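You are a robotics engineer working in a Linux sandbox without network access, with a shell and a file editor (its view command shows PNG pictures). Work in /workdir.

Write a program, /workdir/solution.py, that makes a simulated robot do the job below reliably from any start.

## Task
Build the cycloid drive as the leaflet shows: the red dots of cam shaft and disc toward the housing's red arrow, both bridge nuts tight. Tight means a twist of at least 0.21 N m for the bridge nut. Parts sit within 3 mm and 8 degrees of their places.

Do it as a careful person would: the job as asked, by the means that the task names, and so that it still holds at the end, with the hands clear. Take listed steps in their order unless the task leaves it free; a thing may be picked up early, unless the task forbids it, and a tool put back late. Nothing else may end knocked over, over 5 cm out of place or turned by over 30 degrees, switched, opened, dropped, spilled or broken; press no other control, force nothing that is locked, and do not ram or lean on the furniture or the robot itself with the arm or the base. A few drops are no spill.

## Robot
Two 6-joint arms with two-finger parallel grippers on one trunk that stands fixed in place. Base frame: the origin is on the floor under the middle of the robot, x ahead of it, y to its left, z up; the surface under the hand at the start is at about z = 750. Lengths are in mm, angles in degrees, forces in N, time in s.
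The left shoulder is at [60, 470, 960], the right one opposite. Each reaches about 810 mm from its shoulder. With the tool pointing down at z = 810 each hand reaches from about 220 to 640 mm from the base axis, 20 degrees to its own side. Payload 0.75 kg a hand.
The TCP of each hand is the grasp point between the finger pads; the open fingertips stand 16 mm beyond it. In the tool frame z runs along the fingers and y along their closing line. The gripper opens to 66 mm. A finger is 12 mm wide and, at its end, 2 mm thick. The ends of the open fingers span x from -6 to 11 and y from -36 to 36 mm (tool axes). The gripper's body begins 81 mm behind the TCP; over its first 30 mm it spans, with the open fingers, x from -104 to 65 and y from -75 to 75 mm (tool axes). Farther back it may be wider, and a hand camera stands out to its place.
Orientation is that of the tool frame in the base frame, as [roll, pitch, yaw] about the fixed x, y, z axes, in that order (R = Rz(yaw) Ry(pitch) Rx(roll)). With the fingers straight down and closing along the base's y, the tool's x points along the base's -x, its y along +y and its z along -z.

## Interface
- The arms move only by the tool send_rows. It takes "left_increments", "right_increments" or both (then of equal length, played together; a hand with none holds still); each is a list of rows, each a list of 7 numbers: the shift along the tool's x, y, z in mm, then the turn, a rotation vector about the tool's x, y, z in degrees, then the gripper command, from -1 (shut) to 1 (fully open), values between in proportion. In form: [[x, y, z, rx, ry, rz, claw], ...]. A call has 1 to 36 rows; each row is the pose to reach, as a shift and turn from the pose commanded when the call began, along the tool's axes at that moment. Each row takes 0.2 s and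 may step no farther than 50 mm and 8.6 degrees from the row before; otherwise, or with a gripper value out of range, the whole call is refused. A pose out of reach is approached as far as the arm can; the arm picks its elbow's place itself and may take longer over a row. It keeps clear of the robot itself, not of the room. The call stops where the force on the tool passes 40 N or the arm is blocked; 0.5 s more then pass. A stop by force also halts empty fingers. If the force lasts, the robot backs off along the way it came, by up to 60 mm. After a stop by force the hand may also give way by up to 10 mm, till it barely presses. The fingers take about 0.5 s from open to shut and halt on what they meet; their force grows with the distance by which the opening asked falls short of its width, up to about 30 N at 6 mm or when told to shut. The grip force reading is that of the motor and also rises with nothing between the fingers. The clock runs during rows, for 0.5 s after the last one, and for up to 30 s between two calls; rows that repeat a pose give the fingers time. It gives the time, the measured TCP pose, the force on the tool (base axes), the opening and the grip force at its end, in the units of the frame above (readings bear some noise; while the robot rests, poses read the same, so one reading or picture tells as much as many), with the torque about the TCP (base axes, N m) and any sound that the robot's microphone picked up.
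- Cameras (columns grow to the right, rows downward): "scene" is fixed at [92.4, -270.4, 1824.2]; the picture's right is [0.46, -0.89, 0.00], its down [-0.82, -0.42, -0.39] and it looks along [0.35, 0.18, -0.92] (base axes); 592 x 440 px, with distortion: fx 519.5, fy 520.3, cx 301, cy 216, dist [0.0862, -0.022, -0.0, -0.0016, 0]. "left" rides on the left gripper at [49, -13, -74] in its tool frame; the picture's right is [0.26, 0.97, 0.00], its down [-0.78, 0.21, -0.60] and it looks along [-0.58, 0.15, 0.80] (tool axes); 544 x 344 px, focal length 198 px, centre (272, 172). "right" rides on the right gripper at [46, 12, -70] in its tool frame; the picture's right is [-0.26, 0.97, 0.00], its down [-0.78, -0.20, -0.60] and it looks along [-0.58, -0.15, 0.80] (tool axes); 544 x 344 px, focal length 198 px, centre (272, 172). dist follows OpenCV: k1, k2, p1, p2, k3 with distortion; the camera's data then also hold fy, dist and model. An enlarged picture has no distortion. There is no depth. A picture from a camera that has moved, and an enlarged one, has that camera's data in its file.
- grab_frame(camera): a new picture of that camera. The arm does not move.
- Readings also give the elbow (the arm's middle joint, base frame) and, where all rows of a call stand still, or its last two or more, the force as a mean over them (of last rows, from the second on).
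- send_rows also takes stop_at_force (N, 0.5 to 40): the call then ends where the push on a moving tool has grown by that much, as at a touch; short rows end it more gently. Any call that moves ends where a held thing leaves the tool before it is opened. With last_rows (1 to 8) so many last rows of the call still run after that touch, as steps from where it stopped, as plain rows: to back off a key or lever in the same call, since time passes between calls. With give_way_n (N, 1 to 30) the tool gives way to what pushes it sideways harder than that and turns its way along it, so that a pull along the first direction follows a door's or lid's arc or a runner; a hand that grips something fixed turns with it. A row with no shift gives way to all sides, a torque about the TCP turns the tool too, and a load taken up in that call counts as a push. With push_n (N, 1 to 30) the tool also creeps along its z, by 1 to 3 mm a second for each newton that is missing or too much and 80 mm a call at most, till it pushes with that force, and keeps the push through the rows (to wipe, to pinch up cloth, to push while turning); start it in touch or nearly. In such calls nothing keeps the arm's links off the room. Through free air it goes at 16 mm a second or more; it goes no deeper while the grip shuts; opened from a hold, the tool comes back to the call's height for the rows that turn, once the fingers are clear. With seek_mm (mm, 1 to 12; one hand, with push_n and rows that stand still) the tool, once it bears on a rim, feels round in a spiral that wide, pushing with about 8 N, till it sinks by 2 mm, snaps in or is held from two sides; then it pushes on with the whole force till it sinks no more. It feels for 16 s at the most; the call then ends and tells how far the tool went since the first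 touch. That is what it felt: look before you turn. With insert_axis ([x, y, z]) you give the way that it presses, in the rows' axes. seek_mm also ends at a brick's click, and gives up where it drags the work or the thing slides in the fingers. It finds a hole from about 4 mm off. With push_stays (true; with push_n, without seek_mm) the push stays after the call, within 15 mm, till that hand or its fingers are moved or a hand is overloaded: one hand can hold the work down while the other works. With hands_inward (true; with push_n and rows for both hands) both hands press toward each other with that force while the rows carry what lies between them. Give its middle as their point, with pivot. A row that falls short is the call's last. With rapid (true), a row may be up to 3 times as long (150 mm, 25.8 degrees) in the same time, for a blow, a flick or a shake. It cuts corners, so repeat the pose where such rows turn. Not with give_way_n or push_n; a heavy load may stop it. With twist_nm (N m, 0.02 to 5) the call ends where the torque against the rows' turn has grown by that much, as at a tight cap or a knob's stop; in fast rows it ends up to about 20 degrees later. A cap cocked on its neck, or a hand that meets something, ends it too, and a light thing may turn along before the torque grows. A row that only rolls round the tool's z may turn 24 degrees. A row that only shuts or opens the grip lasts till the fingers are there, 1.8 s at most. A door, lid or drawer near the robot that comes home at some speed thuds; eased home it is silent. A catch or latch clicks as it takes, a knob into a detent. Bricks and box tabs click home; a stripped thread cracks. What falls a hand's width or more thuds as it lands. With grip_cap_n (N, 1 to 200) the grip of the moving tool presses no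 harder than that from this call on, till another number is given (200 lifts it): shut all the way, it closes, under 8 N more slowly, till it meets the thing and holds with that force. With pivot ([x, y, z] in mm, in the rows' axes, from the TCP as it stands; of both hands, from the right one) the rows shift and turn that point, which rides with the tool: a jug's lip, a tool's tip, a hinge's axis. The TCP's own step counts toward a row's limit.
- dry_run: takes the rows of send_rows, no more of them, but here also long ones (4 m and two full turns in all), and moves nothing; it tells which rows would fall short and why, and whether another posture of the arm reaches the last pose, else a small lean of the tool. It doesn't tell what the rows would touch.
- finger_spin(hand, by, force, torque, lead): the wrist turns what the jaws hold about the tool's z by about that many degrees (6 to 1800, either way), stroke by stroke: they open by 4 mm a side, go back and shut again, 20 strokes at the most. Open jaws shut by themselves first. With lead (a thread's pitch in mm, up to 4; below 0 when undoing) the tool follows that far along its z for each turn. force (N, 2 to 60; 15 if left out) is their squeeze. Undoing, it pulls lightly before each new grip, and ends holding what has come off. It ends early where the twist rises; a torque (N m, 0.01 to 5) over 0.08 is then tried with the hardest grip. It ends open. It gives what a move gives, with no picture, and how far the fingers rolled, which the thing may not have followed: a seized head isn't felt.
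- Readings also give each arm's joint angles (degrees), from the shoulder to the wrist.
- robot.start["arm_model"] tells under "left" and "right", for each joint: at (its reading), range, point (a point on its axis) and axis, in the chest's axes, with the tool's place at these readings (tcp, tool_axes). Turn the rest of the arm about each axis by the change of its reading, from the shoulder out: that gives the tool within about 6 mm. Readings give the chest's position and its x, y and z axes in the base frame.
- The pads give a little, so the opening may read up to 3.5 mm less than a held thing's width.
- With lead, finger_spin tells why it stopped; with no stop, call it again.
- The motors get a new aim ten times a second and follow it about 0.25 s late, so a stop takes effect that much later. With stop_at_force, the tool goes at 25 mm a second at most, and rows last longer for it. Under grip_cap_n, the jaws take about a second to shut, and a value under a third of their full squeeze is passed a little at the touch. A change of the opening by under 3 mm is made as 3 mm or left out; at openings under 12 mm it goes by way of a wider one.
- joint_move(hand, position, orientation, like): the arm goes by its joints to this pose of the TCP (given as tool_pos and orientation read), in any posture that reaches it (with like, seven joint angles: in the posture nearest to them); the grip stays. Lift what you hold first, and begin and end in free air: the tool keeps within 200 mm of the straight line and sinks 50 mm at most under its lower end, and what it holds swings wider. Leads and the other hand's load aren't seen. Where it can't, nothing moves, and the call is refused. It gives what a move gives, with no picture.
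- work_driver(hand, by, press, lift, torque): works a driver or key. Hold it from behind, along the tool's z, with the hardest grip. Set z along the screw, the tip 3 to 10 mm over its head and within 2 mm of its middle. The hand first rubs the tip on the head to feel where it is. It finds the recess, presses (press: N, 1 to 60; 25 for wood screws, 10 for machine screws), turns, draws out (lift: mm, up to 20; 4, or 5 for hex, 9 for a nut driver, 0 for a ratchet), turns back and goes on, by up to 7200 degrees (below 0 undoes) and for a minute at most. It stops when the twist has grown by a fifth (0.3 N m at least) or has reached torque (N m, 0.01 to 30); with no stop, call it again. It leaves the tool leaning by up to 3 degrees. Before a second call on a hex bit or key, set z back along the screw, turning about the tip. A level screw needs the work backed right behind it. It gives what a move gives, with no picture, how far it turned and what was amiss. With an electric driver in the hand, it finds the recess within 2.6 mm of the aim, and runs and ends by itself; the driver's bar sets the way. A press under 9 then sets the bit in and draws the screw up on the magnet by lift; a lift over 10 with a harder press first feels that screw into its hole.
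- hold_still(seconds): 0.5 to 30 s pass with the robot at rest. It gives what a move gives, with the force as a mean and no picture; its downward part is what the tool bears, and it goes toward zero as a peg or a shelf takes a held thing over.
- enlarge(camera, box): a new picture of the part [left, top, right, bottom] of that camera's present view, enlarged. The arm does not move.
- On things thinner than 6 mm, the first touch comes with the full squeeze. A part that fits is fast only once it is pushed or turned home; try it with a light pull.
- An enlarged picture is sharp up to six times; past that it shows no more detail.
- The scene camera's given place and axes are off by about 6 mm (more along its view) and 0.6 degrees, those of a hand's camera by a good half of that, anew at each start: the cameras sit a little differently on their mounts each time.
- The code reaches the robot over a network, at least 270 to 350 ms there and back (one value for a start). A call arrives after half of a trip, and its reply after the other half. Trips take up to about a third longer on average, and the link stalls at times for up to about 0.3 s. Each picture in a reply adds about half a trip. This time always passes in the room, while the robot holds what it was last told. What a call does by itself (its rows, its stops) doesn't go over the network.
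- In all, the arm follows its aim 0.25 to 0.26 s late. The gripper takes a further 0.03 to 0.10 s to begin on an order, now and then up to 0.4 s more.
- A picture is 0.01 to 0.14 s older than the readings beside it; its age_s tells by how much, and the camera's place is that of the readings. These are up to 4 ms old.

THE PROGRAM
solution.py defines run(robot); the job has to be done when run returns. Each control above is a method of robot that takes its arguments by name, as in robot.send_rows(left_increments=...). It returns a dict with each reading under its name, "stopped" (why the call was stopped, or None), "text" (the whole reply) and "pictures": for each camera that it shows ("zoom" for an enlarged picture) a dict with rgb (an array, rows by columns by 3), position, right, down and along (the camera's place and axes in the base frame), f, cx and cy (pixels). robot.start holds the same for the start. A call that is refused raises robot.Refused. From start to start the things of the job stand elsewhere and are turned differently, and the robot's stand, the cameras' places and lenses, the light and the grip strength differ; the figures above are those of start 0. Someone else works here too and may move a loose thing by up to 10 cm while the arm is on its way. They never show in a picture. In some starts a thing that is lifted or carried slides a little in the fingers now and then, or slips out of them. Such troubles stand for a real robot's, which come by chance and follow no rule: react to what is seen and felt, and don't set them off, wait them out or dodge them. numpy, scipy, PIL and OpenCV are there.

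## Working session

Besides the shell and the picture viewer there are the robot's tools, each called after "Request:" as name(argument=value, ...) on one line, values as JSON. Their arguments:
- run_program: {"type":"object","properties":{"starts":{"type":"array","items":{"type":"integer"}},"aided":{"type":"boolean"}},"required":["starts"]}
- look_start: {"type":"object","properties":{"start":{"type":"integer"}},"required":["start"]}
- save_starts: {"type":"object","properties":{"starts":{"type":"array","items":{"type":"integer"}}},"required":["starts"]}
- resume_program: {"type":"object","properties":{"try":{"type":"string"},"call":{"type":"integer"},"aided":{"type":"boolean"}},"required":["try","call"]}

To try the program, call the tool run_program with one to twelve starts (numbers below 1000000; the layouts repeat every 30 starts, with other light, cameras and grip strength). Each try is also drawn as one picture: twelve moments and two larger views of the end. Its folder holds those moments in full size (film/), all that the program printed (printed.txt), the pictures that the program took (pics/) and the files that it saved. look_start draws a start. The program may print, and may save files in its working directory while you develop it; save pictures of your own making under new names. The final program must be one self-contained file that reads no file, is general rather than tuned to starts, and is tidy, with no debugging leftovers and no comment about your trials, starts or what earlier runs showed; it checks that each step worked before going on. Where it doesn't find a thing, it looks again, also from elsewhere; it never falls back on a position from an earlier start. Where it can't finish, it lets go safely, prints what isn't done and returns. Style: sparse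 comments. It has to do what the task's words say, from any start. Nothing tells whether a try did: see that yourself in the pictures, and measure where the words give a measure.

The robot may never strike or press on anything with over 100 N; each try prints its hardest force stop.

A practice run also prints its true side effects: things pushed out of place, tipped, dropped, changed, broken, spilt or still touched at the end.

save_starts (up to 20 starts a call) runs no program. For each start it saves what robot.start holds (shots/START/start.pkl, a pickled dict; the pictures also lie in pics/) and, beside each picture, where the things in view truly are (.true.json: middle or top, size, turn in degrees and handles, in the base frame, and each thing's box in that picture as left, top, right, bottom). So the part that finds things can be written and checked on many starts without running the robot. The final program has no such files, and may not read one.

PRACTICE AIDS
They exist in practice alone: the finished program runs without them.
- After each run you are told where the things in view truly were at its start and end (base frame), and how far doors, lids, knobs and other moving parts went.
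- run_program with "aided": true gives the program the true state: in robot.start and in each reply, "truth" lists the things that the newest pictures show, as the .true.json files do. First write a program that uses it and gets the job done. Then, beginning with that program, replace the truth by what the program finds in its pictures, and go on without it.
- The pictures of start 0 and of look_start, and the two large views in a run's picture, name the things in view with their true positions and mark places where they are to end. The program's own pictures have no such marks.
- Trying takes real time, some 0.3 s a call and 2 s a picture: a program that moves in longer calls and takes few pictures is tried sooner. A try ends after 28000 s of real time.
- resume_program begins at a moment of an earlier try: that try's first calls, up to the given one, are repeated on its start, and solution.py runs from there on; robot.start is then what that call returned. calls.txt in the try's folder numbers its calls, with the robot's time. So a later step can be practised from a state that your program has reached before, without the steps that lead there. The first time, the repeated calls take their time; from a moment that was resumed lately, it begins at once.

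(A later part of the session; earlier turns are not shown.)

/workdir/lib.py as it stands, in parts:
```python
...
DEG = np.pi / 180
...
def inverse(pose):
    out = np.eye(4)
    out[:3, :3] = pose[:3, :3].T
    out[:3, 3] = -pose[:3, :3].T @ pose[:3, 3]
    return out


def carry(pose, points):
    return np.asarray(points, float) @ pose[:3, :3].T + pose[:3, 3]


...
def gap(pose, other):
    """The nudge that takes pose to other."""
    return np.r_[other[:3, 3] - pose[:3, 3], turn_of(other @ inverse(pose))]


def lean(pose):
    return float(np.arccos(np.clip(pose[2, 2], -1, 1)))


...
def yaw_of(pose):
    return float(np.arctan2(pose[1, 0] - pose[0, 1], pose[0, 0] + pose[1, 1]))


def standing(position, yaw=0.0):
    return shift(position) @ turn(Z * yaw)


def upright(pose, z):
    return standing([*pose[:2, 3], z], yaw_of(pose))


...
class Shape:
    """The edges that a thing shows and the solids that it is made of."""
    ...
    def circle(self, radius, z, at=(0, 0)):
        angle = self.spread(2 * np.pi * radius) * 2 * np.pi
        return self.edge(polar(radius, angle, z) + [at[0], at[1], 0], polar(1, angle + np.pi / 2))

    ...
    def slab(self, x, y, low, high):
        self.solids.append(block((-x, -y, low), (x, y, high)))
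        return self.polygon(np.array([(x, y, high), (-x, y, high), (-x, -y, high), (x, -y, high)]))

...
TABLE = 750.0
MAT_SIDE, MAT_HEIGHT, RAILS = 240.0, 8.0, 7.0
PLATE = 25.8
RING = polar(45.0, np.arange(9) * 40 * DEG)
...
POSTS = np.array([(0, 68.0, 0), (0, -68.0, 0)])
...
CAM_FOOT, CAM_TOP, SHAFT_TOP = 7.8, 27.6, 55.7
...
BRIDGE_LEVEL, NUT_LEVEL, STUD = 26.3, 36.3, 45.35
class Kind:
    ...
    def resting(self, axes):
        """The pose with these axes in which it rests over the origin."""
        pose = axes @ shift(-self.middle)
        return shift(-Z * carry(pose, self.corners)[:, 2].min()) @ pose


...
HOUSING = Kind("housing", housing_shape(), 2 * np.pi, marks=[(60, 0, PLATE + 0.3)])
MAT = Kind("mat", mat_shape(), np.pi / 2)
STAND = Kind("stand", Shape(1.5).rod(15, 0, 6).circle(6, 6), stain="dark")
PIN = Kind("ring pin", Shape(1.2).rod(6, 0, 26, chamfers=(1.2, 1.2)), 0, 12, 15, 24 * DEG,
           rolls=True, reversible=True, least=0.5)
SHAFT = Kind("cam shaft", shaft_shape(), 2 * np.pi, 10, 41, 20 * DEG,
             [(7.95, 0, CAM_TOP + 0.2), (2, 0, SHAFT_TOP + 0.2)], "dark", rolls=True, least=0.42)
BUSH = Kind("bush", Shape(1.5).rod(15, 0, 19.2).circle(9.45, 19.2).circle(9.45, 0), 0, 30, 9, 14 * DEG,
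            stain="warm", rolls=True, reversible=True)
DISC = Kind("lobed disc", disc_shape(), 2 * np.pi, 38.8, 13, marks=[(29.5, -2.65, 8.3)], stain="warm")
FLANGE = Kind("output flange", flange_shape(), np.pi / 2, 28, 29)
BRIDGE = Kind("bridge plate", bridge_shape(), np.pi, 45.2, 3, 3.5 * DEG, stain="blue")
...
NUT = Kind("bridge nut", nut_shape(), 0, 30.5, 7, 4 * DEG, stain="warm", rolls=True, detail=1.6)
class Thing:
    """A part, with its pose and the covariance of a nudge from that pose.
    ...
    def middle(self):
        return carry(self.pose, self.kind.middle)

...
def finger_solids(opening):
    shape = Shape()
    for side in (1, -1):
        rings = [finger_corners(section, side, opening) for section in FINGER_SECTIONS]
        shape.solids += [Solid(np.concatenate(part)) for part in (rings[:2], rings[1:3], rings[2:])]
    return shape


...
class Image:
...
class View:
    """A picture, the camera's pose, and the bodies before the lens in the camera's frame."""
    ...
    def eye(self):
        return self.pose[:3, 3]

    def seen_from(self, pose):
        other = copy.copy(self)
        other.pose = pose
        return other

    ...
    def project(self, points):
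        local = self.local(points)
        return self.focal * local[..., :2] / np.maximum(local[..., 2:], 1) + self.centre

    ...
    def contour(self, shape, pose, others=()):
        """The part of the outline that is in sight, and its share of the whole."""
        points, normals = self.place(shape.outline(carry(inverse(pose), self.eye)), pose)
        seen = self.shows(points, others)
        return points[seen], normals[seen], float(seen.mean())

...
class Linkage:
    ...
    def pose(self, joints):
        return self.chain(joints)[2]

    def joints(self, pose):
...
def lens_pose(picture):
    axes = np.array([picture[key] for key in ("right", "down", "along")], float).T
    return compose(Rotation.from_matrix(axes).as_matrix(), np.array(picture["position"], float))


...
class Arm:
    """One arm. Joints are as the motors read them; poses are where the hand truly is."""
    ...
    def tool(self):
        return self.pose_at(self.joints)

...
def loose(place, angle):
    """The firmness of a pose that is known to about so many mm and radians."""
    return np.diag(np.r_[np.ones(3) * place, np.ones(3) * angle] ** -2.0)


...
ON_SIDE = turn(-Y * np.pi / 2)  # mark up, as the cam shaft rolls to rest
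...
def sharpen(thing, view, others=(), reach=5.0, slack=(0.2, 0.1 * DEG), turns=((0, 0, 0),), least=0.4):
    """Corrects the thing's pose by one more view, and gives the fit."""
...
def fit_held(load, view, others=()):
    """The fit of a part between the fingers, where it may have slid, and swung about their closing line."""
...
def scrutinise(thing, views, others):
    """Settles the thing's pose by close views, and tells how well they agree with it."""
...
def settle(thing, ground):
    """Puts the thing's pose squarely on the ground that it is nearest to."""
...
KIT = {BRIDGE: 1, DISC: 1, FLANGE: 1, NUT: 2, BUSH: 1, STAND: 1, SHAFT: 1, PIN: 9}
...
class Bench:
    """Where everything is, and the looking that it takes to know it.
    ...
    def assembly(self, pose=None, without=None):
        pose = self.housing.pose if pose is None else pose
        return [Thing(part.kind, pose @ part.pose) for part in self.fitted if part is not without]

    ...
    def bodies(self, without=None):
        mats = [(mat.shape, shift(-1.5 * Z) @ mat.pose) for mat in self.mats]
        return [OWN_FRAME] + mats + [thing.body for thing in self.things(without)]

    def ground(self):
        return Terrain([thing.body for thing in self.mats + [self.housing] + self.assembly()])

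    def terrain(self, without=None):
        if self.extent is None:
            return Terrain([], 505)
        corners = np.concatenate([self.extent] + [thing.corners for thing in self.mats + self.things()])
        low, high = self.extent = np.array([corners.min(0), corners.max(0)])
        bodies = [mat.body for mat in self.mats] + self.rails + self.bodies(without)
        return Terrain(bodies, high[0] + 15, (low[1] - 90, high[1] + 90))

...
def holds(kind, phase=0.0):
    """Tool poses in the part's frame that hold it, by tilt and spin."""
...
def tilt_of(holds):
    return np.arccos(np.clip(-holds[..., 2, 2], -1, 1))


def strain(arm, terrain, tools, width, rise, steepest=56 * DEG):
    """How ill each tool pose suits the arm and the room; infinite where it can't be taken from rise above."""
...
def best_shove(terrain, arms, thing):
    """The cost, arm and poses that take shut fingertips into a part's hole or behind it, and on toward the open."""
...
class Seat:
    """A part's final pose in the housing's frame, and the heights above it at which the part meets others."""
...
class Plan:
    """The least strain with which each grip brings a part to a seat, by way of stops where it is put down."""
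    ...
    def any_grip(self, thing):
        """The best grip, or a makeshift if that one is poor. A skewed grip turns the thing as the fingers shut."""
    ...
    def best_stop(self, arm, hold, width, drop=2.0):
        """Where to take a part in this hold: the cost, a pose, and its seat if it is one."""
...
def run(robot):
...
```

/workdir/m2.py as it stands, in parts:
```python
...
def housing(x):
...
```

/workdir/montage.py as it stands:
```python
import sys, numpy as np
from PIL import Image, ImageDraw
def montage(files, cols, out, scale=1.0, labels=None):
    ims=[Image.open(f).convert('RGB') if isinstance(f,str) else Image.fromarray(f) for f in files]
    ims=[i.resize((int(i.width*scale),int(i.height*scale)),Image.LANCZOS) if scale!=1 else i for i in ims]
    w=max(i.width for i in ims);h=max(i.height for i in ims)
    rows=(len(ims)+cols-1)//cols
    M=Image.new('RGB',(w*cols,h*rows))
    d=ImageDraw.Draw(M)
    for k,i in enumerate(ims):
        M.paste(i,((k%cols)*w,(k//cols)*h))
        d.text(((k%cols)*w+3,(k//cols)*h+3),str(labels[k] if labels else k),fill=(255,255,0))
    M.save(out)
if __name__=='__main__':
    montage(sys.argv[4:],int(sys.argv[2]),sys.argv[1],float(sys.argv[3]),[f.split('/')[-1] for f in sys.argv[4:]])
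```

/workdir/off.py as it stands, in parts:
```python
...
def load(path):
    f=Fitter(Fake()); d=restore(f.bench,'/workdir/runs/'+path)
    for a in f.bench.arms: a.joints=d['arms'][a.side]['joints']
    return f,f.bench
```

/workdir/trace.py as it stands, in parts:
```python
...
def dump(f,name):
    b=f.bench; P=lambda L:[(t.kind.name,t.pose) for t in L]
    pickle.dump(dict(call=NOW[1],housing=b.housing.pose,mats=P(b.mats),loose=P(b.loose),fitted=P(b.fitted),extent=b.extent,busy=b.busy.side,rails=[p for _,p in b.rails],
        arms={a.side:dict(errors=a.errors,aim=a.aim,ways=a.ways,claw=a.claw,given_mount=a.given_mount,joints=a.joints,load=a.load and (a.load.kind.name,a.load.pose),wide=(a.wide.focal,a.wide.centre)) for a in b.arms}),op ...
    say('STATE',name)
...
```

View /workdir/v/m.png

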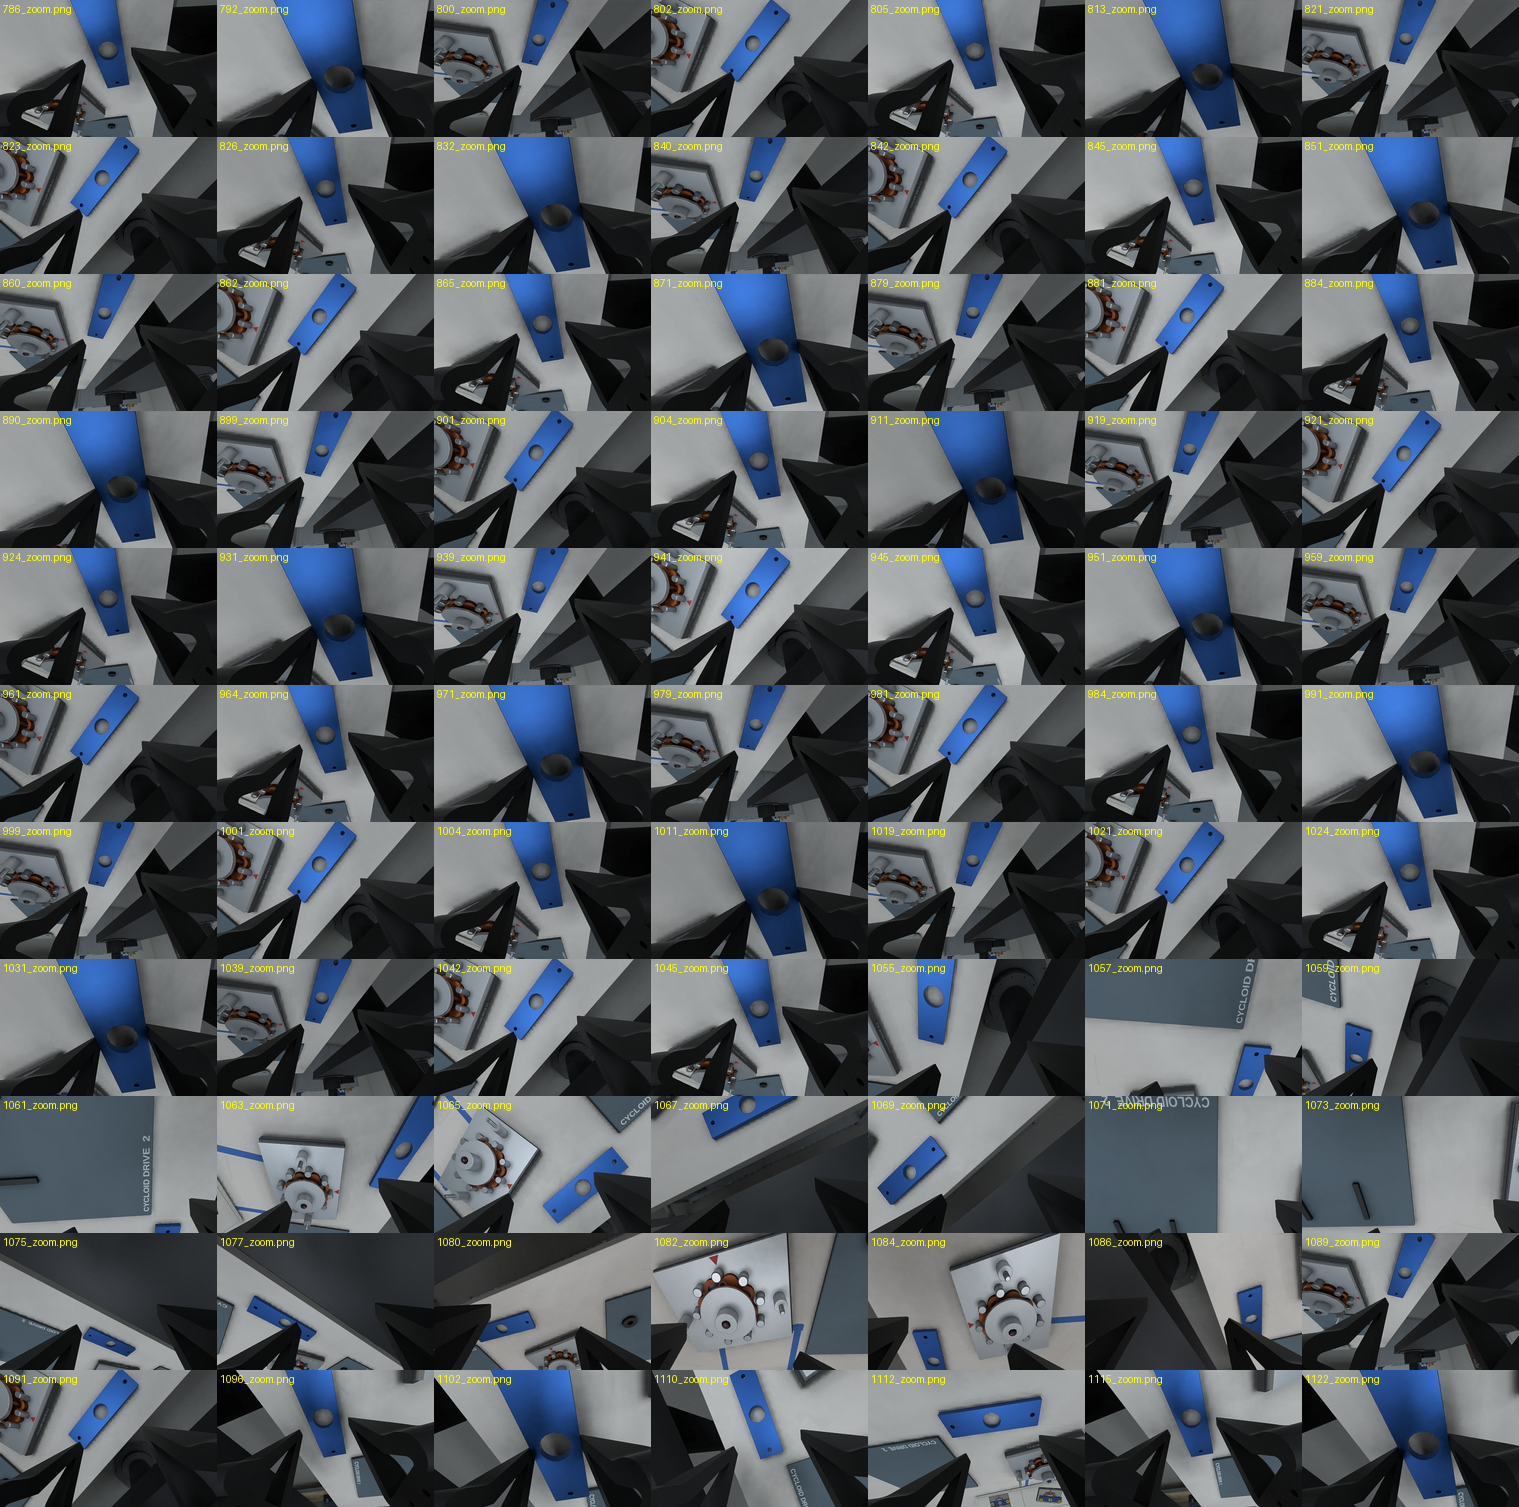

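View /workdir/v/m2.png

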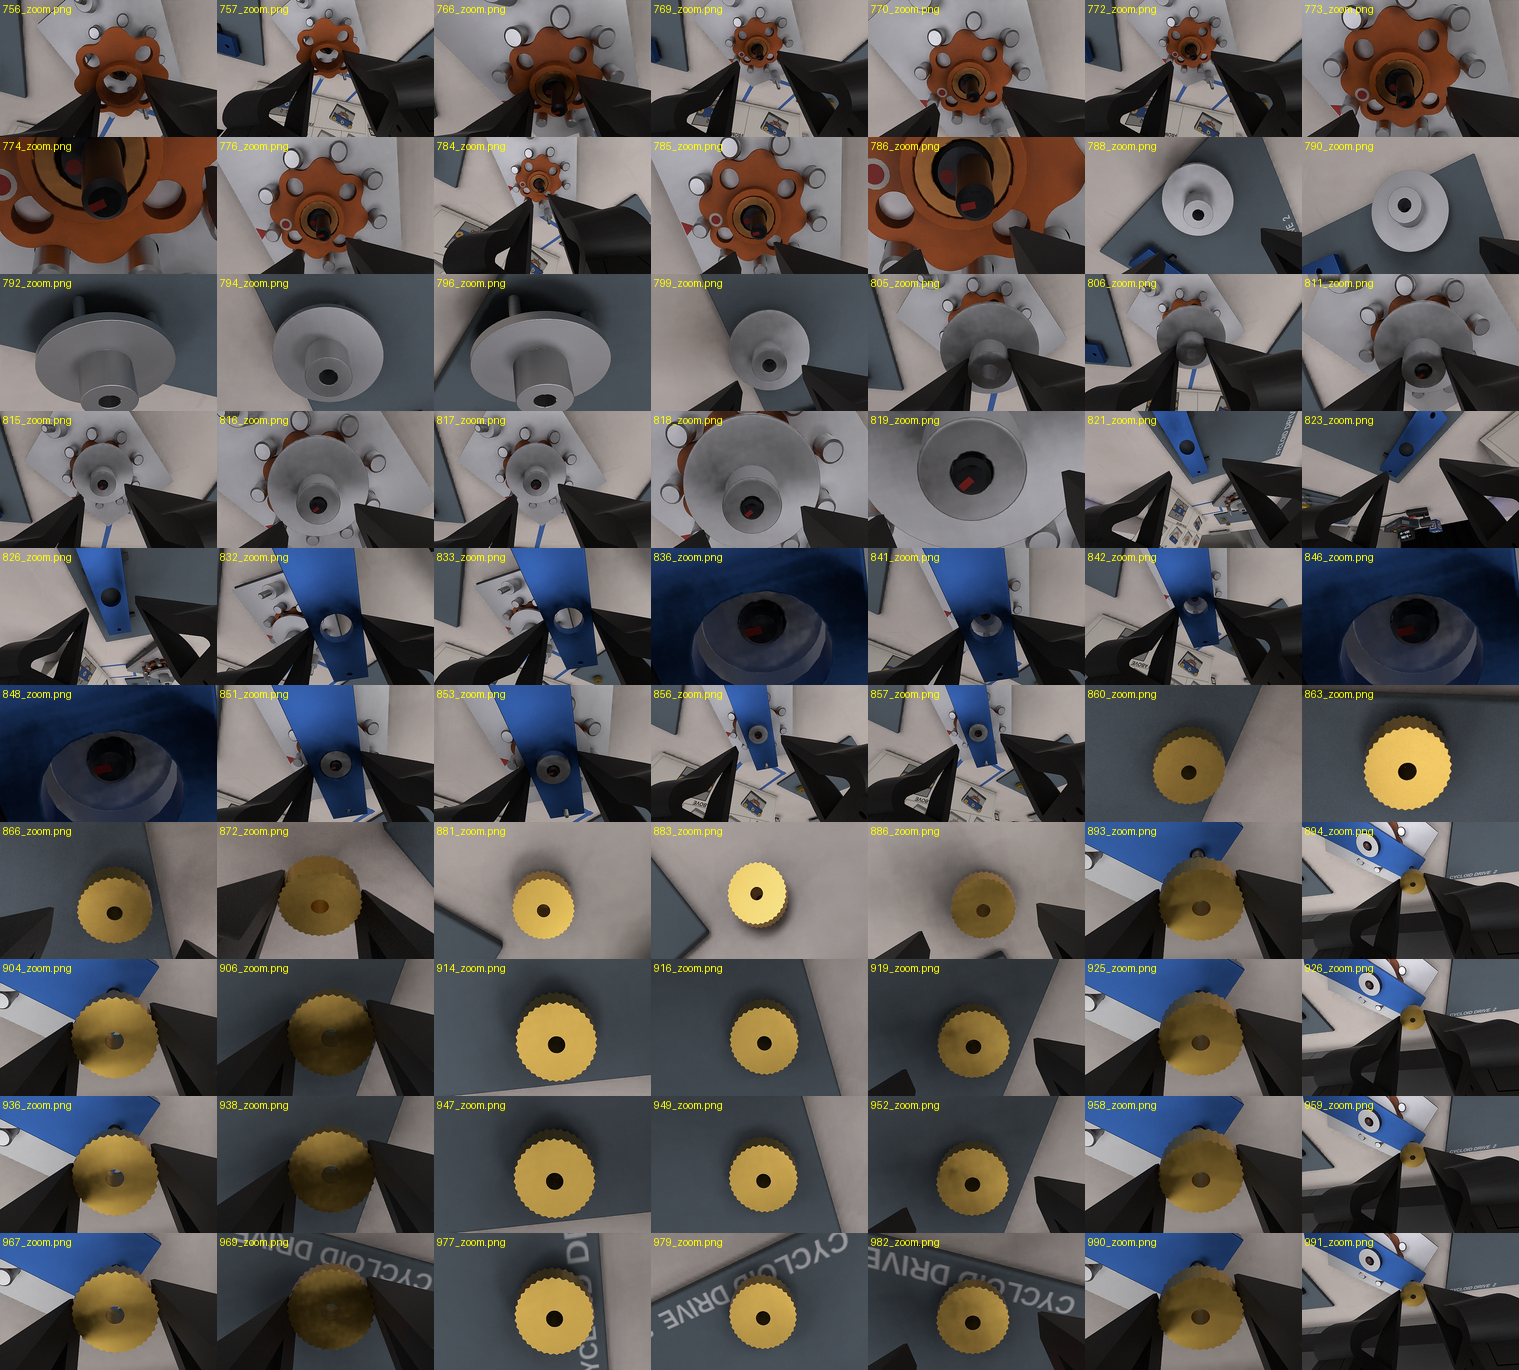

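Request:
save_starts(starts=[152,153,162])

```text
shots/152: start.pkl, pics/000_scene.true.json, pics/000_right.true.json, pics/000_left.true.json
shots/153: start.pkl, pics/000_scene.true.json, pics/000_right.true.json, pics/000_left.true.json
shots/162: start.pkl, pics/000_scene.true.json, pics/000_right.true.json, pics/000_left.true.json
```

```bash
cd /workdir; cat > rp.py <<'E'
# offline replay of a clean run's survey
import sys,glob,json,pickle,os,numpy as np
from PIL import Image as PI
import lib as L
from lib import *
np.set_printoptions(precision=2,suppress=True,linewidth=200)
U=np.r_[1,1,1,DEG,DEG,DEG]
def shot(run,n):
    d=json.load(open(f'runs/{run}/pics/{n:03d}_zoom.json')); d['rgb']=np.array(PI.open(f'runs/{run}/pics/{n:03d}_zoom.png').convert('RGB')); return d
def numbers(run): return sorted(int(os.path.basename(f).split('_')[0]) for f in glob.glob(f'runs/{run}/pics/*_zoom.png'))
def view(arm,run,n,opening=None):
    s=shot(run,n); arm.joints=arm.linkage.joints(lens_pose(s)@inverse(arm.given_mount))
    if opening: arm.opening=opening
    screens=[(finger_solids(arm.opening),np.eye(4))]+([arm.load.body] if arm.load else [])
    return View(L.Image(s['rgb']),float(s['f']),(s['cx']-.5,s['cy']-.5),arm.tool@arm.mount,[(sh,inverse(arm.mount)@p) for sh,p in screens],arm)
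def survey(run):
    path=f'v/survey_{run}.pkl'; S=run.split('start')[1]
    class R: start=pickle.load(open(f'shots/{S}/start.pkl','rb'))
    b=Bench(R)
    if not os.path.exists(path):
        ns=numbers(run)
        def send(a,p): a.aim=a.joints=p[-1]; a.opening=(a.claw+1)*33
        def jump(a,j): a.aim=a.joints=j
        def picture(a,pts):
            was=a.joints; v=view(a,run,ns.pop(0))
            if np.abs(was-a.joints).max()>8*DEG: print('diverged',ns[0],(was-a.joints)/DEG)
            return v
        Arm.send,Arm.jump,Arm.picture=send,jump,picture
        b.survey()
        pickle.dump(dict(err=[a.errors for a in b.arms],h=b.housing.pose,mats=[m.pose for m in b.mats],loose=[(t.kind.name,t.pose) for t in b.loose]),open(path,'wb'))
    d=pickle.load(open(path,'rb'))
    for a,e in zip(b.arms,d['err']): a.errors=e
    K={k.name:k for k in KIT}
    b.housing=Thing(HOUSING,d['h']); b.mats=[Thing(MAT,p) for p in d['mats']]; b.loose=[Thing(K[n],p) for n,p in d['loose']]; b.extent=b.housing.corners
    return b
def keep(view,items,name):
    im=np.clip(255*(view.rgb/230.)**.7,0,255).astype(np.uint8)
    for sh,T,oth in items:
        P,_,_=view.contour(sh,T,oth)
        for u in view.project(P): cv2.circle(im,tuple(int(round(a*16)) for a in u),8,(0,255,0),-1,cv2.LINE_AA,4)
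    cv2.imwrite(f'v/{name}.png',im[...,::-1])
if __name__=='__main__':
    b=survey(sys.argv[1]); print(sys.argv[1],b.housing.pose[:3,3],yaw_of(b.housing.pose)/DEG)
    for a in b.arms: print(a.errors[:12]/DEG,a.errors[12:]/U)
    for t in b.mats+b.loose: print(t.kind.name,t.middle.round(),round(lean(t.pose)/DEG),round(yaw_of(t.pose)/DEG))
E
export OMP_NUM_THREADS=1; (timeout 280 python3 rp.py 054_start162 > v/o162.txt 2>&1 &) ; timeout 280 python3 rp.py 054_start152 > v/o152.txt 2>&1; timeout 250 python3 rp.py 054_start153 > v/o153.txt 2>&1; cat v/o162.txt v/o152.txt v/o153.txt
```

```text
diverged 76 [  4.32   1.45   5.96  -2.68 -10.1   19.59]
diverged 93 [ 19.4   66.13 -83.62  -2.96  14.6   16.61]
diverged 100 [ -3.75  15.23 -16.29  -0.39  -0.88   4.7 ]
diverged 102 [  5.09 -22.63  20.47   0.73   2.59  -6.49]
diverged 128 [ 1.54  3.11 -7.48 -1.35  5.75 16.06]
diverged 163 [  3.11 -32.8   41.12  -9.77  38.74 108.04]
diverged 165 [-29.07 -14.54  33.46 -41.53 -10.94  11.02]
diverged 167 [ 35.98 -37.08  61.49  -1.82 -18.53  20.68]
diverged 169 [ -2.4  -15.19  19.1    0.72  -1.43   9.06]
diverged 174 [ 18.25  22.89 -29.15  -6.44  -4.7  -19.17]
diverged 178 [32.38 -7.65 11.25 -0.68 -3.27  4.38]
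diverged 185 [-39.93 -22.09  36.11  -1.29 -10.3   12.36]
diverged 187 [ 19.56   8.46 -26.6    1.39  12.81 -10.04]
diverged 191 [-47.23 -27.48  32.67   6.01   4.15  21.  ]
054_start162 [ 365.53 -133.42  750.  ] -57.89026755505112
[ 0.15  0.36 -0.96 -0.79  0.4  -2.02  0.   -0.    0.13  0.26  0.17  0.  ] [ 3.35  0.16  2.14  0.01  0.11 -0.15]
[ 1.    0.44 -0.58 -3.18  0.08 -0.21  0.   -0.02  0.12  0.25  0.15  0.  ] [-2.34  2.    1.66 -0.02 -0.2   0.44]
mat [ 413. -412.  754.] 0 1
mat [400. 187. 754.] 0 0
bridge plate [ 483. -410.  770.] 0 1
lobed disc [ 343. -335.  768.] 0 113
output flange [ 375. -499.  779.] 0 0
bush [475.  74. 768.] 0 0
bridge nut [417. 318. 759.] 11 -2
bridge nut [463. 221. 766.] 0 -1
stand [345. 112. 761.] 0 0
cam shaft [294.  52. 778.] 0 121
ring pin [320. 148. 771.] 0 0
ring pin [379. 199. 771.] 0 0
ring pin [479. 159. 771.] 0 0
ring pin [325. 321. 756.] 90 91
ring pin [475. 287. 771.] 0 0
ring pin [285. 143. 771.] 0 1
ring pin [308. 196. 771.] 0 0
ring pin [288. 256. 771.] 0 0
ring pin [404. 230. 771.] 0 0
diverged 206 [ -7.27 -63.17 107.9    9.69 -63.1   98.11]
diverged 210 [  9.18 -35.75  49.82 -16.39  14.67 248.81]
diverged 212 [  6.12  -4.68   4.62 -12.09  -3.06  59.09]
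diverged 217 [ -13.72    9.09  -14.84   22.98    9.71 -206.65]
054_start152 [ 395.39 -170.3   750.  ] -37.8685280885092
[ 0.43  0.11 -0.6  -0.31 -1.29 -0.28  0.    0.01  0.15  0.27  0.16  0.  ] [ 3.78 -2.99 -0.78 -0.16 -0.05 -0.1 ]
[ 0.51  0.2  -0.62 -0.84 -2.12 -3.19  0.    0.    0.14  0.23  0.16  0.  ] [ 2.22 -2.78  2.27  0.14 -0.03 -0.05]
mat [ 409. -424.  754.] 0 1
mat [406. 141. 754.] 0 0
bridge plate [ 480. -422.  770.] 0 1
lobed disc [ 321. -361.  768.] 0 -30
output flange [ 371. -511.  779.] 0 0
bridge nut [482. 105. 766.] 0 2
bush [533.  15. 764.] 20 0
bridge nut [465. 243. 766.] 0 -1
stand [352.  64. 761.] 0 -3
cam shaft [512. 302. 758.] 90 -171
ring pin [397. 275. 763.] 0 0
ring pin [346. 229. 771.] 0 0
ring pin [393. 132. 771.] 0 0
ring pin [459. 184. 771.] 0 0
ring pin [409. 175. 771.] 0 0
ring pin [495. 193. 771.] 0 0
ring pin [329. 126. 771.] 0 0
ring pin [290. 231. 771.] 0 0
ring pin [275. 172. 756.] 90 120
054_start153 [467.46  -2.02 750.  ] -168.64803310038803
[ 0.05  0.75 -0.76  2.75  2.31  0.63  0.   -0.02  0.13  0.27  0.2   0.  ] [-2.56  3.07  4.66  0.08 -0.21 -0.05]
[ 0.37  0.42 -0.96  1.09 -1.46  5.16  0.   -0.02  0.14  0.27  0.16  0.  ] [-0.06  2.49  1.59  0.22  0.28  0.3 ]
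mat [446. 245. 754.] 0 1
mat [ 471. -337.  754.] 0 1
bridge plate [ 542. -335.  770.] 0 1
lobed disc [ 406. -201.  766.] 9 -20
output flange [ 428. -437.  779.] 0 0
bridge nut [523. 359. 766.] 0 -1
bridge nut [538. 284. 766.] 0 2
bush [573. 375. 765.] 23 0
stand [393. 169. 761.] 0 1
cam shaft [335. 125. 786.] 0 113
ring pin [400. 357. 771.] 0 0
ring pin [367. 384. 756.] 90 88
ring pin [528. 209. 771.] 0 0
ring pin [380. 225. 771.] 0 0
ring pin [462. 323. 771.] 0 0
ring pin [482. 237. 771.] 0 0
ring pin [311. 340. 756.] 90 -6
ring pin [338. 207. 771.] 0 0
ring pin [481. 355. 771.] 0 0
```

```bash
cd /workdir; cat > q1.py <<'E'
from rp import *
run='054_start162'; b=survey(run); a=b.arms[0]
b.loose=[t for t in b.loose if t.kind is not PIN]
b.fitted=[Thing(PIN,standing(h+Z*(PLATE-8))) for h in RING[1:]]
for yaw in (62,242):
  t=Thing(PIN,standing([373,74,758],yaw*DEG)@PIN.resting(ON_SIDE))
  for ns in (558,560),(562,564):
    vs=[view(a,run,n,66) for n in ns]
    s=scrutinise(t,vs,b.bodies(t)); print(ns,round(s,2),t.middle,lean(t.pose)/DEG,t.pose[:3,2]); 
    for n,v in zip(ns,vs): keep(v,[(t.shape,t.pose,[])],f'p{n}')
    settle(t,b.ground()); print('  settled',t.middle,lean(t.pose)/DEG)
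b.loose.append(t)
free=[Seat(RING[0]-8*Z,0,(8,))]
p=Plan(b,t,free,True); g=p.any_grip(t); print(g.cost, best_shove(b.terrain(t),b.arms,t)[0])
E
python3 q1.py; python3 montage.py v/m.png 4 0.6 v/p558.png v/p560.png v/p562.png v/p564.png
```

```text
(558, 560) 0.55 [372.94  74.22 760.8 ] 95.70469329419132 [-0.45 -0.89 -0.1 ]
  settled [372.94  74.22 760.23] 95.70469329419132
(562, 564) 0.57 [372.21  74.14 760.39] 96.31220268133116 [-0.45 -0.89 -0.11]
  settled [372.21  74.14 757.26] 96.31220268133116
(558, 560) 0.54 [372.83  74.28 761.12] 84.3729126840934 [0.45 0.89 0.1 ]
  settled [372.83  74.28 760.22] 84.3729126840934
(562, 564) 0.57 [372.19  74.16 760.54] 83.71797995999266 [0.45 0.89 0.11]
  settled [372.19  74.16 760.33] 83.71797995999266
23.70283551063517 0.5620000688820559
```

```bash
cd /workdir; P=runs/054_start153/pics; python3 montage.py v/m.png 6 0.42 $(ls $P | grep png | sort -n | tail -101 | head -24 | sed "s#^#$P/#"); cat > q2.py <<'E'
from rp import *
run='054_start153'; b=survey(run); a=b.arms[1]
br=[t for t in b.loose if t.kind is BRIDGE][0]
b.rails.append((Shape().slab(32, 60, -RAILS, 0), br.pose))
b.loose=[t for t in b.loose if t.kind in (NUT,STAND)]
b.fitted=[Thing(PIN,standing(h+Z*(PLATE-8))) for h in RING]+[Thing(k,standing(p+Z*PLATE)) for k,p in ((SHAFT,-CAM_FOOT*Z),(BUSH,3*X),(DISC,3*X),(FLANGE,2.7*Z))]
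t=Thing(BRIDGE,standing([331,-110,750],-181*DEG))
vs=[view(a,run,n,66) for n in (800,802)]
s=scrutinise(t,vs,b.bodies(t)); print(round(s,2),t.middle,lean(t.pose)/DEG,yaw_of(t.pose)/DEG); settle(t,b.ground()); print(t.middle)
b.loose.append(t)
seats=[Seat(BRIDGE_LEVEL * Z, 0, (STUD - BRIDGE_LEVEL,))]
p=Plan(b,t,seats,True); g=p.any_grip(t); print(g.cost,g.arm.side,g.hold,tilt_of(g.hold)/DEG)
v=view(a,run,813,44); print('tool',a.tool)
held=Thing(BRIDGE,inverse(g.hold)); held.origin=t.pose; a.load=held
r=p.best_stop(a,g.hold,45.2); print(r[0],r[1][:3,3],r[2])
v=view(a,run,813,44).seen_from(a.mount); v.screens=[(finger_solids(46.2), inverse(a.mount))]
f=fit_held(held,v); print(f.score,gap(held.pose,f.pose)/U)
th=copy.copy(held); th.pose=a.tool@held.pose
p2=Plan(b,th,seats,True); r=p2.best_stop(a,g.hold,45.2); print(r[0],r[1][:3,3],r[2])
for arm in b.arms:
  for k in np.nonzero(p.seated)[0]:
    c=strain(arm,p.terrain,p.poses[k]@p.holds,45.2,p.rise); print(arm.side,'seat',yaw_of(p.poses[k])/DEG,c[:5,6::12].T)
E
python3 q2.py
```

```text
0.95 [ 330.71 -111.03  755.68] 0.4969431341532432 179.68691972538744
[ 330.71 -111.03  755.  ]
20.26416037284239 right [[ 0.   1.  -0.  -0. ]
 [ 1.  -0.  -0.  -3.3]
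 [-0.   0.  -1.  18.3]
 [ 0.   0.   0.   1. ]] 0.0
tool [[  -0.     -1.     -0.    329.83]
 [  -1.      0.     -0.01 -109.2 ]
 [   0.01    0.     -1.    790.97]
 [   0.      0.      0.      1.  ]]
24.8196246262235 [ 330. -110.  750.] None
0.9200471494144437 [-0.68 -0.1  -0.46  0.02 -0.53 -0.21]
inf [467.46  -2.02 802.1 ] <lib.Seat object at 0x7f4954fb6cf0>
left seat -168.64803310038803 [[ inf  inf  inf 1.96  inf]
 [ inf  inf  inf  inf 1.99]]
left seat 11.351966899611982 [[ inf  inf  inf  inf 1.99]
 [ inf  inf  inf 1.96  inf]]
right seat -168.64803310038803 [[ inf  inf  inf  inf 4.02]
 [ inf  inf  inf 6.16  inf]]
right seat 11.351966899611982 [[ inf  inf  inf 6.16  inf]
 [ inf  inf  inf  inf 4.02]]
```

View /workdir/v/m.png

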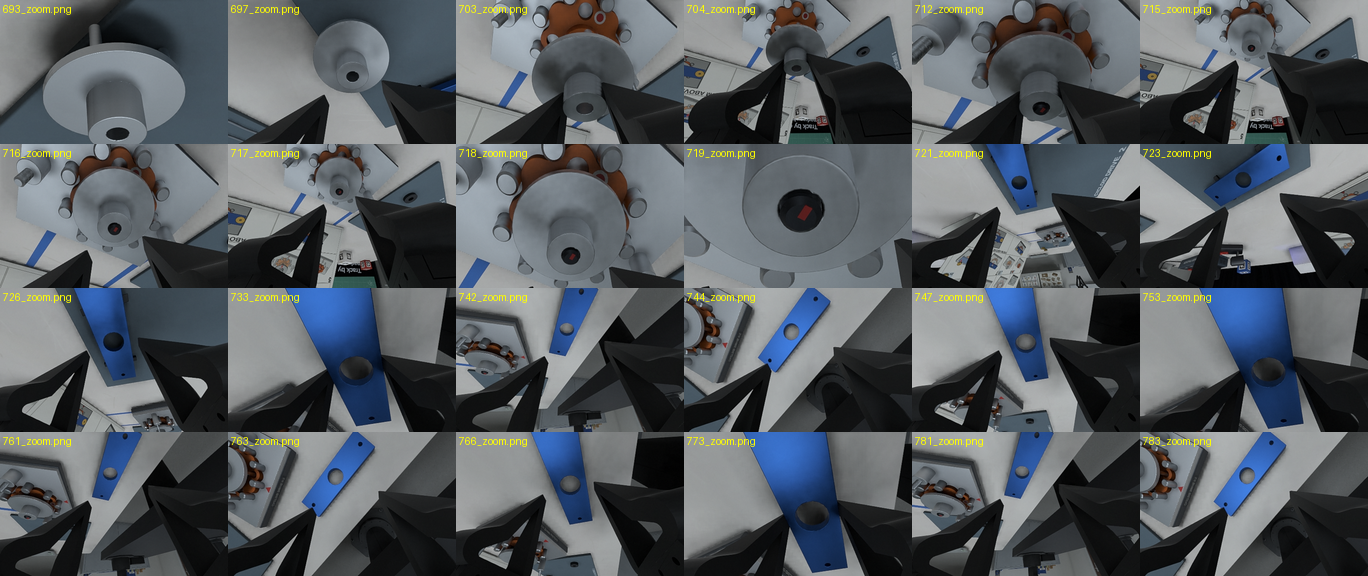

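```bash
cd /workdir; cat > q3.py <<'E'
from rp import *
run='054_start152'; b=survey(run); a=b.arms[1]
b.loose=[]
b.fitted=[Thing(PIN,standing(h+Z*(PLATE-8))) for h in RING]+[Thing(k,standing(p+Z*PLATE)) for k,p in ((SHAFT,-CAM_FOOT*Z),(BUSH,3*X),(DISC,3*X),(FLANGE,2.7*Z),(BRIDGE,BRIDGE_LEVEL*Z))]
print('housing',b.housing.pose[:3,3],yaw_of(b.housing.pose)/DEG,carry(b.housing.pose,POSTS))
ns=numbers(run); print(ns[ns.index(886):])
def sight(n):
    v=view(a,run,n); seen = Thing(HOUSING, b.housing.pose, np.array([3, 3, 0.8]), np.array([0.3, 0.3, 1.5]) * DEG)
    f=sharpen(seen, v, [p.body for p in b.assembly()], 7, least=0.5); print(n,'sight',round(f.score,2),round(f.share,2),gap(b.housing.pose,seen.pose)/U,carry(seen.pose,POSTS[1]+Z*(PLATE+STUD)))
    keep(v,[(HOUSING.shape,seen.pose,[p.body for p in b.assembly()])],f'p{n}'); b.housing.pose=upright(seen.pose,TABLE)
a.opening=50
for n in (806,815,833,842,856): sight(n)
for n0,n1,n2 in ((893,894,904),(925,926,936),(958,959,967),(990,991,None)):
    v=view(a,run,n0,29.5); print('tool',a.tool[:3,3],'tilt',tilt_of(a.tool)/DEG,'joints',a.joints/DEG)
    for n in (n0,n2):
        if n is None: continue
        if n==n0: a.load=Thing(NUT,inverse(holds(NUT)[0,0]))
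        v=view(a,run,n,29.5).seen_from(a.mount); v.screens=[(finger_solids(31.5), inverse(a.mount))]
        f=fit_held(a.load,v); print(n,'held',round(f.score,2),gap(a.load.pose,f.pose)/U); a.load.pose=f.pose; keep(v,[(NUT.shape,f.pose,[])],f'p{n}')
        if n==n0: sight(n1)
E
python3 q3.py; python3 montage.py v/m.png 3 0.95 v/p893.png v/p894.png v/p904.png v/p925.png v/p926.png v/p936.png; awk '$1>=828 && $1<=870' runs/054_start152/calls.txt | awk '{printf "%s:%s:%s ", $1,$2,substr($4,1,4)}'
```

```text
housing [ 395.39 -170.3   750.  ] -37.8685280885092 [[ 437.14 -116.62  750.  ]
 [ 353.65 -223.98  750.  ]]
[886, 893, 894, 904, 906, 914, 916, 919, 925, 926, 936, 938, 947, 949, 952, 958, 959, 967, 969, 977, 979, 982, 990, 991, 1003, 1005, 1006, 1018, 1020, 1029, 1031, 1034, 1040, 1041, 1054, 1056, 1064, 1066, 1070, 1076, 1077, 1085, 1087, 1095, 1097, 1100, 1106, 1107, 1116, 1117, 1127, 1128, 1138, 1139, 1150, 1152, 1160, 1162, 1165, 1173, 1174, 1189, 1191, 1199, 1201, 1204, 1211, 1212, 1222, 1223, 1237, 1239, 1247, 1249, 1252, 1258, 1259, 1271, 1274, 1282, 1284, 1287, 1293, 1294, 1302, 1304, 1312, 1314, 1317, 1323, 1324, 1337, 1339, 1347, 1349, 1352, 1358, 1359, 1372, 1374, 1382, 1384, 1387, 1394, 1395, 1407, 1409, 1417, 1419, 1422, 1429, 1430, 1442, 1444]
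806 sight 0.55 0.36 [-0.08 -0.36 -0.23  0.22 -0.06 -0.03] [ 353.47 -224.6   820.68]
815 sight 0.68 0.33 [-0.21  0.24 -0.29  0.25 -0.08  0.04] [ 353.27 -224.42  820.57]
833 sight 0.46 0.46 [0. 0. 0. 0. 0. 0.] [ 353.37 -224.11  821.15]
842 sight 0.66 0.25 [ 0.18 -0.1  -0.38  0.03  0.01  0.04] [ 353.61 -224.27  820.76]
856 sight 0.82 0.24 [ 0.12  0.12 -0.04  0.07  0.07 -0.1 ] [ 353.7  -224.14  821.09]
tool [ 352.91 -224.14  866.66] tilt 0.1484362301618364 joints [  39.58   25.8    98.38    0.67   57.93 -143.91]
893 held 0.79 [-0.49  0.07 -0.51  0.14 -0.55  0.01]
894 sight 0.87 0.18 [ 0.79  0.8  -0.19  0.02 -0.03  0.12] [ 354.48 -223.36  820.91]
904 held 0.74 [ -2.6   -0.24  -0.36   0.52 -11.59   0.33]
tool [ 355.2  -223.68  868.49] tilt 0.33525370051721065 joints [  39.48   25.84   97.9     0.51   58.21 -143.74]
925 held 0.8 [ 0.58  0.09  1.08  0.24  0.4  -0.01]
926 sight 0.88 0.19 [ 0.04 -0.22 -0.12  0.13  0.01 -0.03] [ 354.54 -223.7   820.91]
936 held 0.74 [ -2.84  -0.03  -0.56   0.06 -11.76   0.02]
tool [ 354.75 -223.58  868.32] tilt 0.30197299180698683 joints [  39.53   25.84   97.93    0.52   58.22 -143.65]
958 held 0.79 [ 0.13  0.09  0.63  0.24 -0.11  0.  ]
959 sight 0.88 0.17 [-0.01  0.5  -0.01  0.02 -0.02 -0.01] [ 354.48 -223.05  821.1 ]
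967 held 0.78 [ -2.35   0.01  -1.03  -0.01 -11.2   -0.01]
tool [ 356.76 -223.44  866.75] tilt 0.8918135378535545 joints [  39.58   26.04   97.99   -0.01   57.55 -143.46]
990 held 0.77 [-2.6   0.   -0.28  0.26 -1.28  0.01]
991 sight 0.86 0.19 [-0.12 -0.23 -0.17  0.13 -0.01  0.01] [ 354.39 -223.43  820.85]
828:1644.3:send 829:1646.0:send 830:1652.1:send 831:1652.5:enla 832:1653.3:enla 833:1654.9:send 834:1656.6:send 835:1658.1:send 836:1660.3:send 837:1662.0:send 838:1667.6:send 839:1669.5:send 840:1672.0:send 841:1672.4:enla 842:1679.8:send 843:1680.1:enla 844:1682.1:send 845:1684.0:send 846:1685.5:send 847:1687.0:send 848:1688.8:send 849:1691.0:send 850:1695.8:send 851:1696.2:enla 852:1701.3:send 853:1701.7:enla 854:1703.2:dry_ 855:1706.7:send 856:1707.1:enla 857:1708.8:send 858:1710.6:send 859:1712.3:send 860:1713.9:send 861:1720.8:send 862:1721.2:enla 863:1721.8:enla 864:1723.5:send 865:1725.2:send 866:1726.6:send 867:1728.0:send 868:1730.3:send 869:1732.0:send 870:1737.8:send 
```

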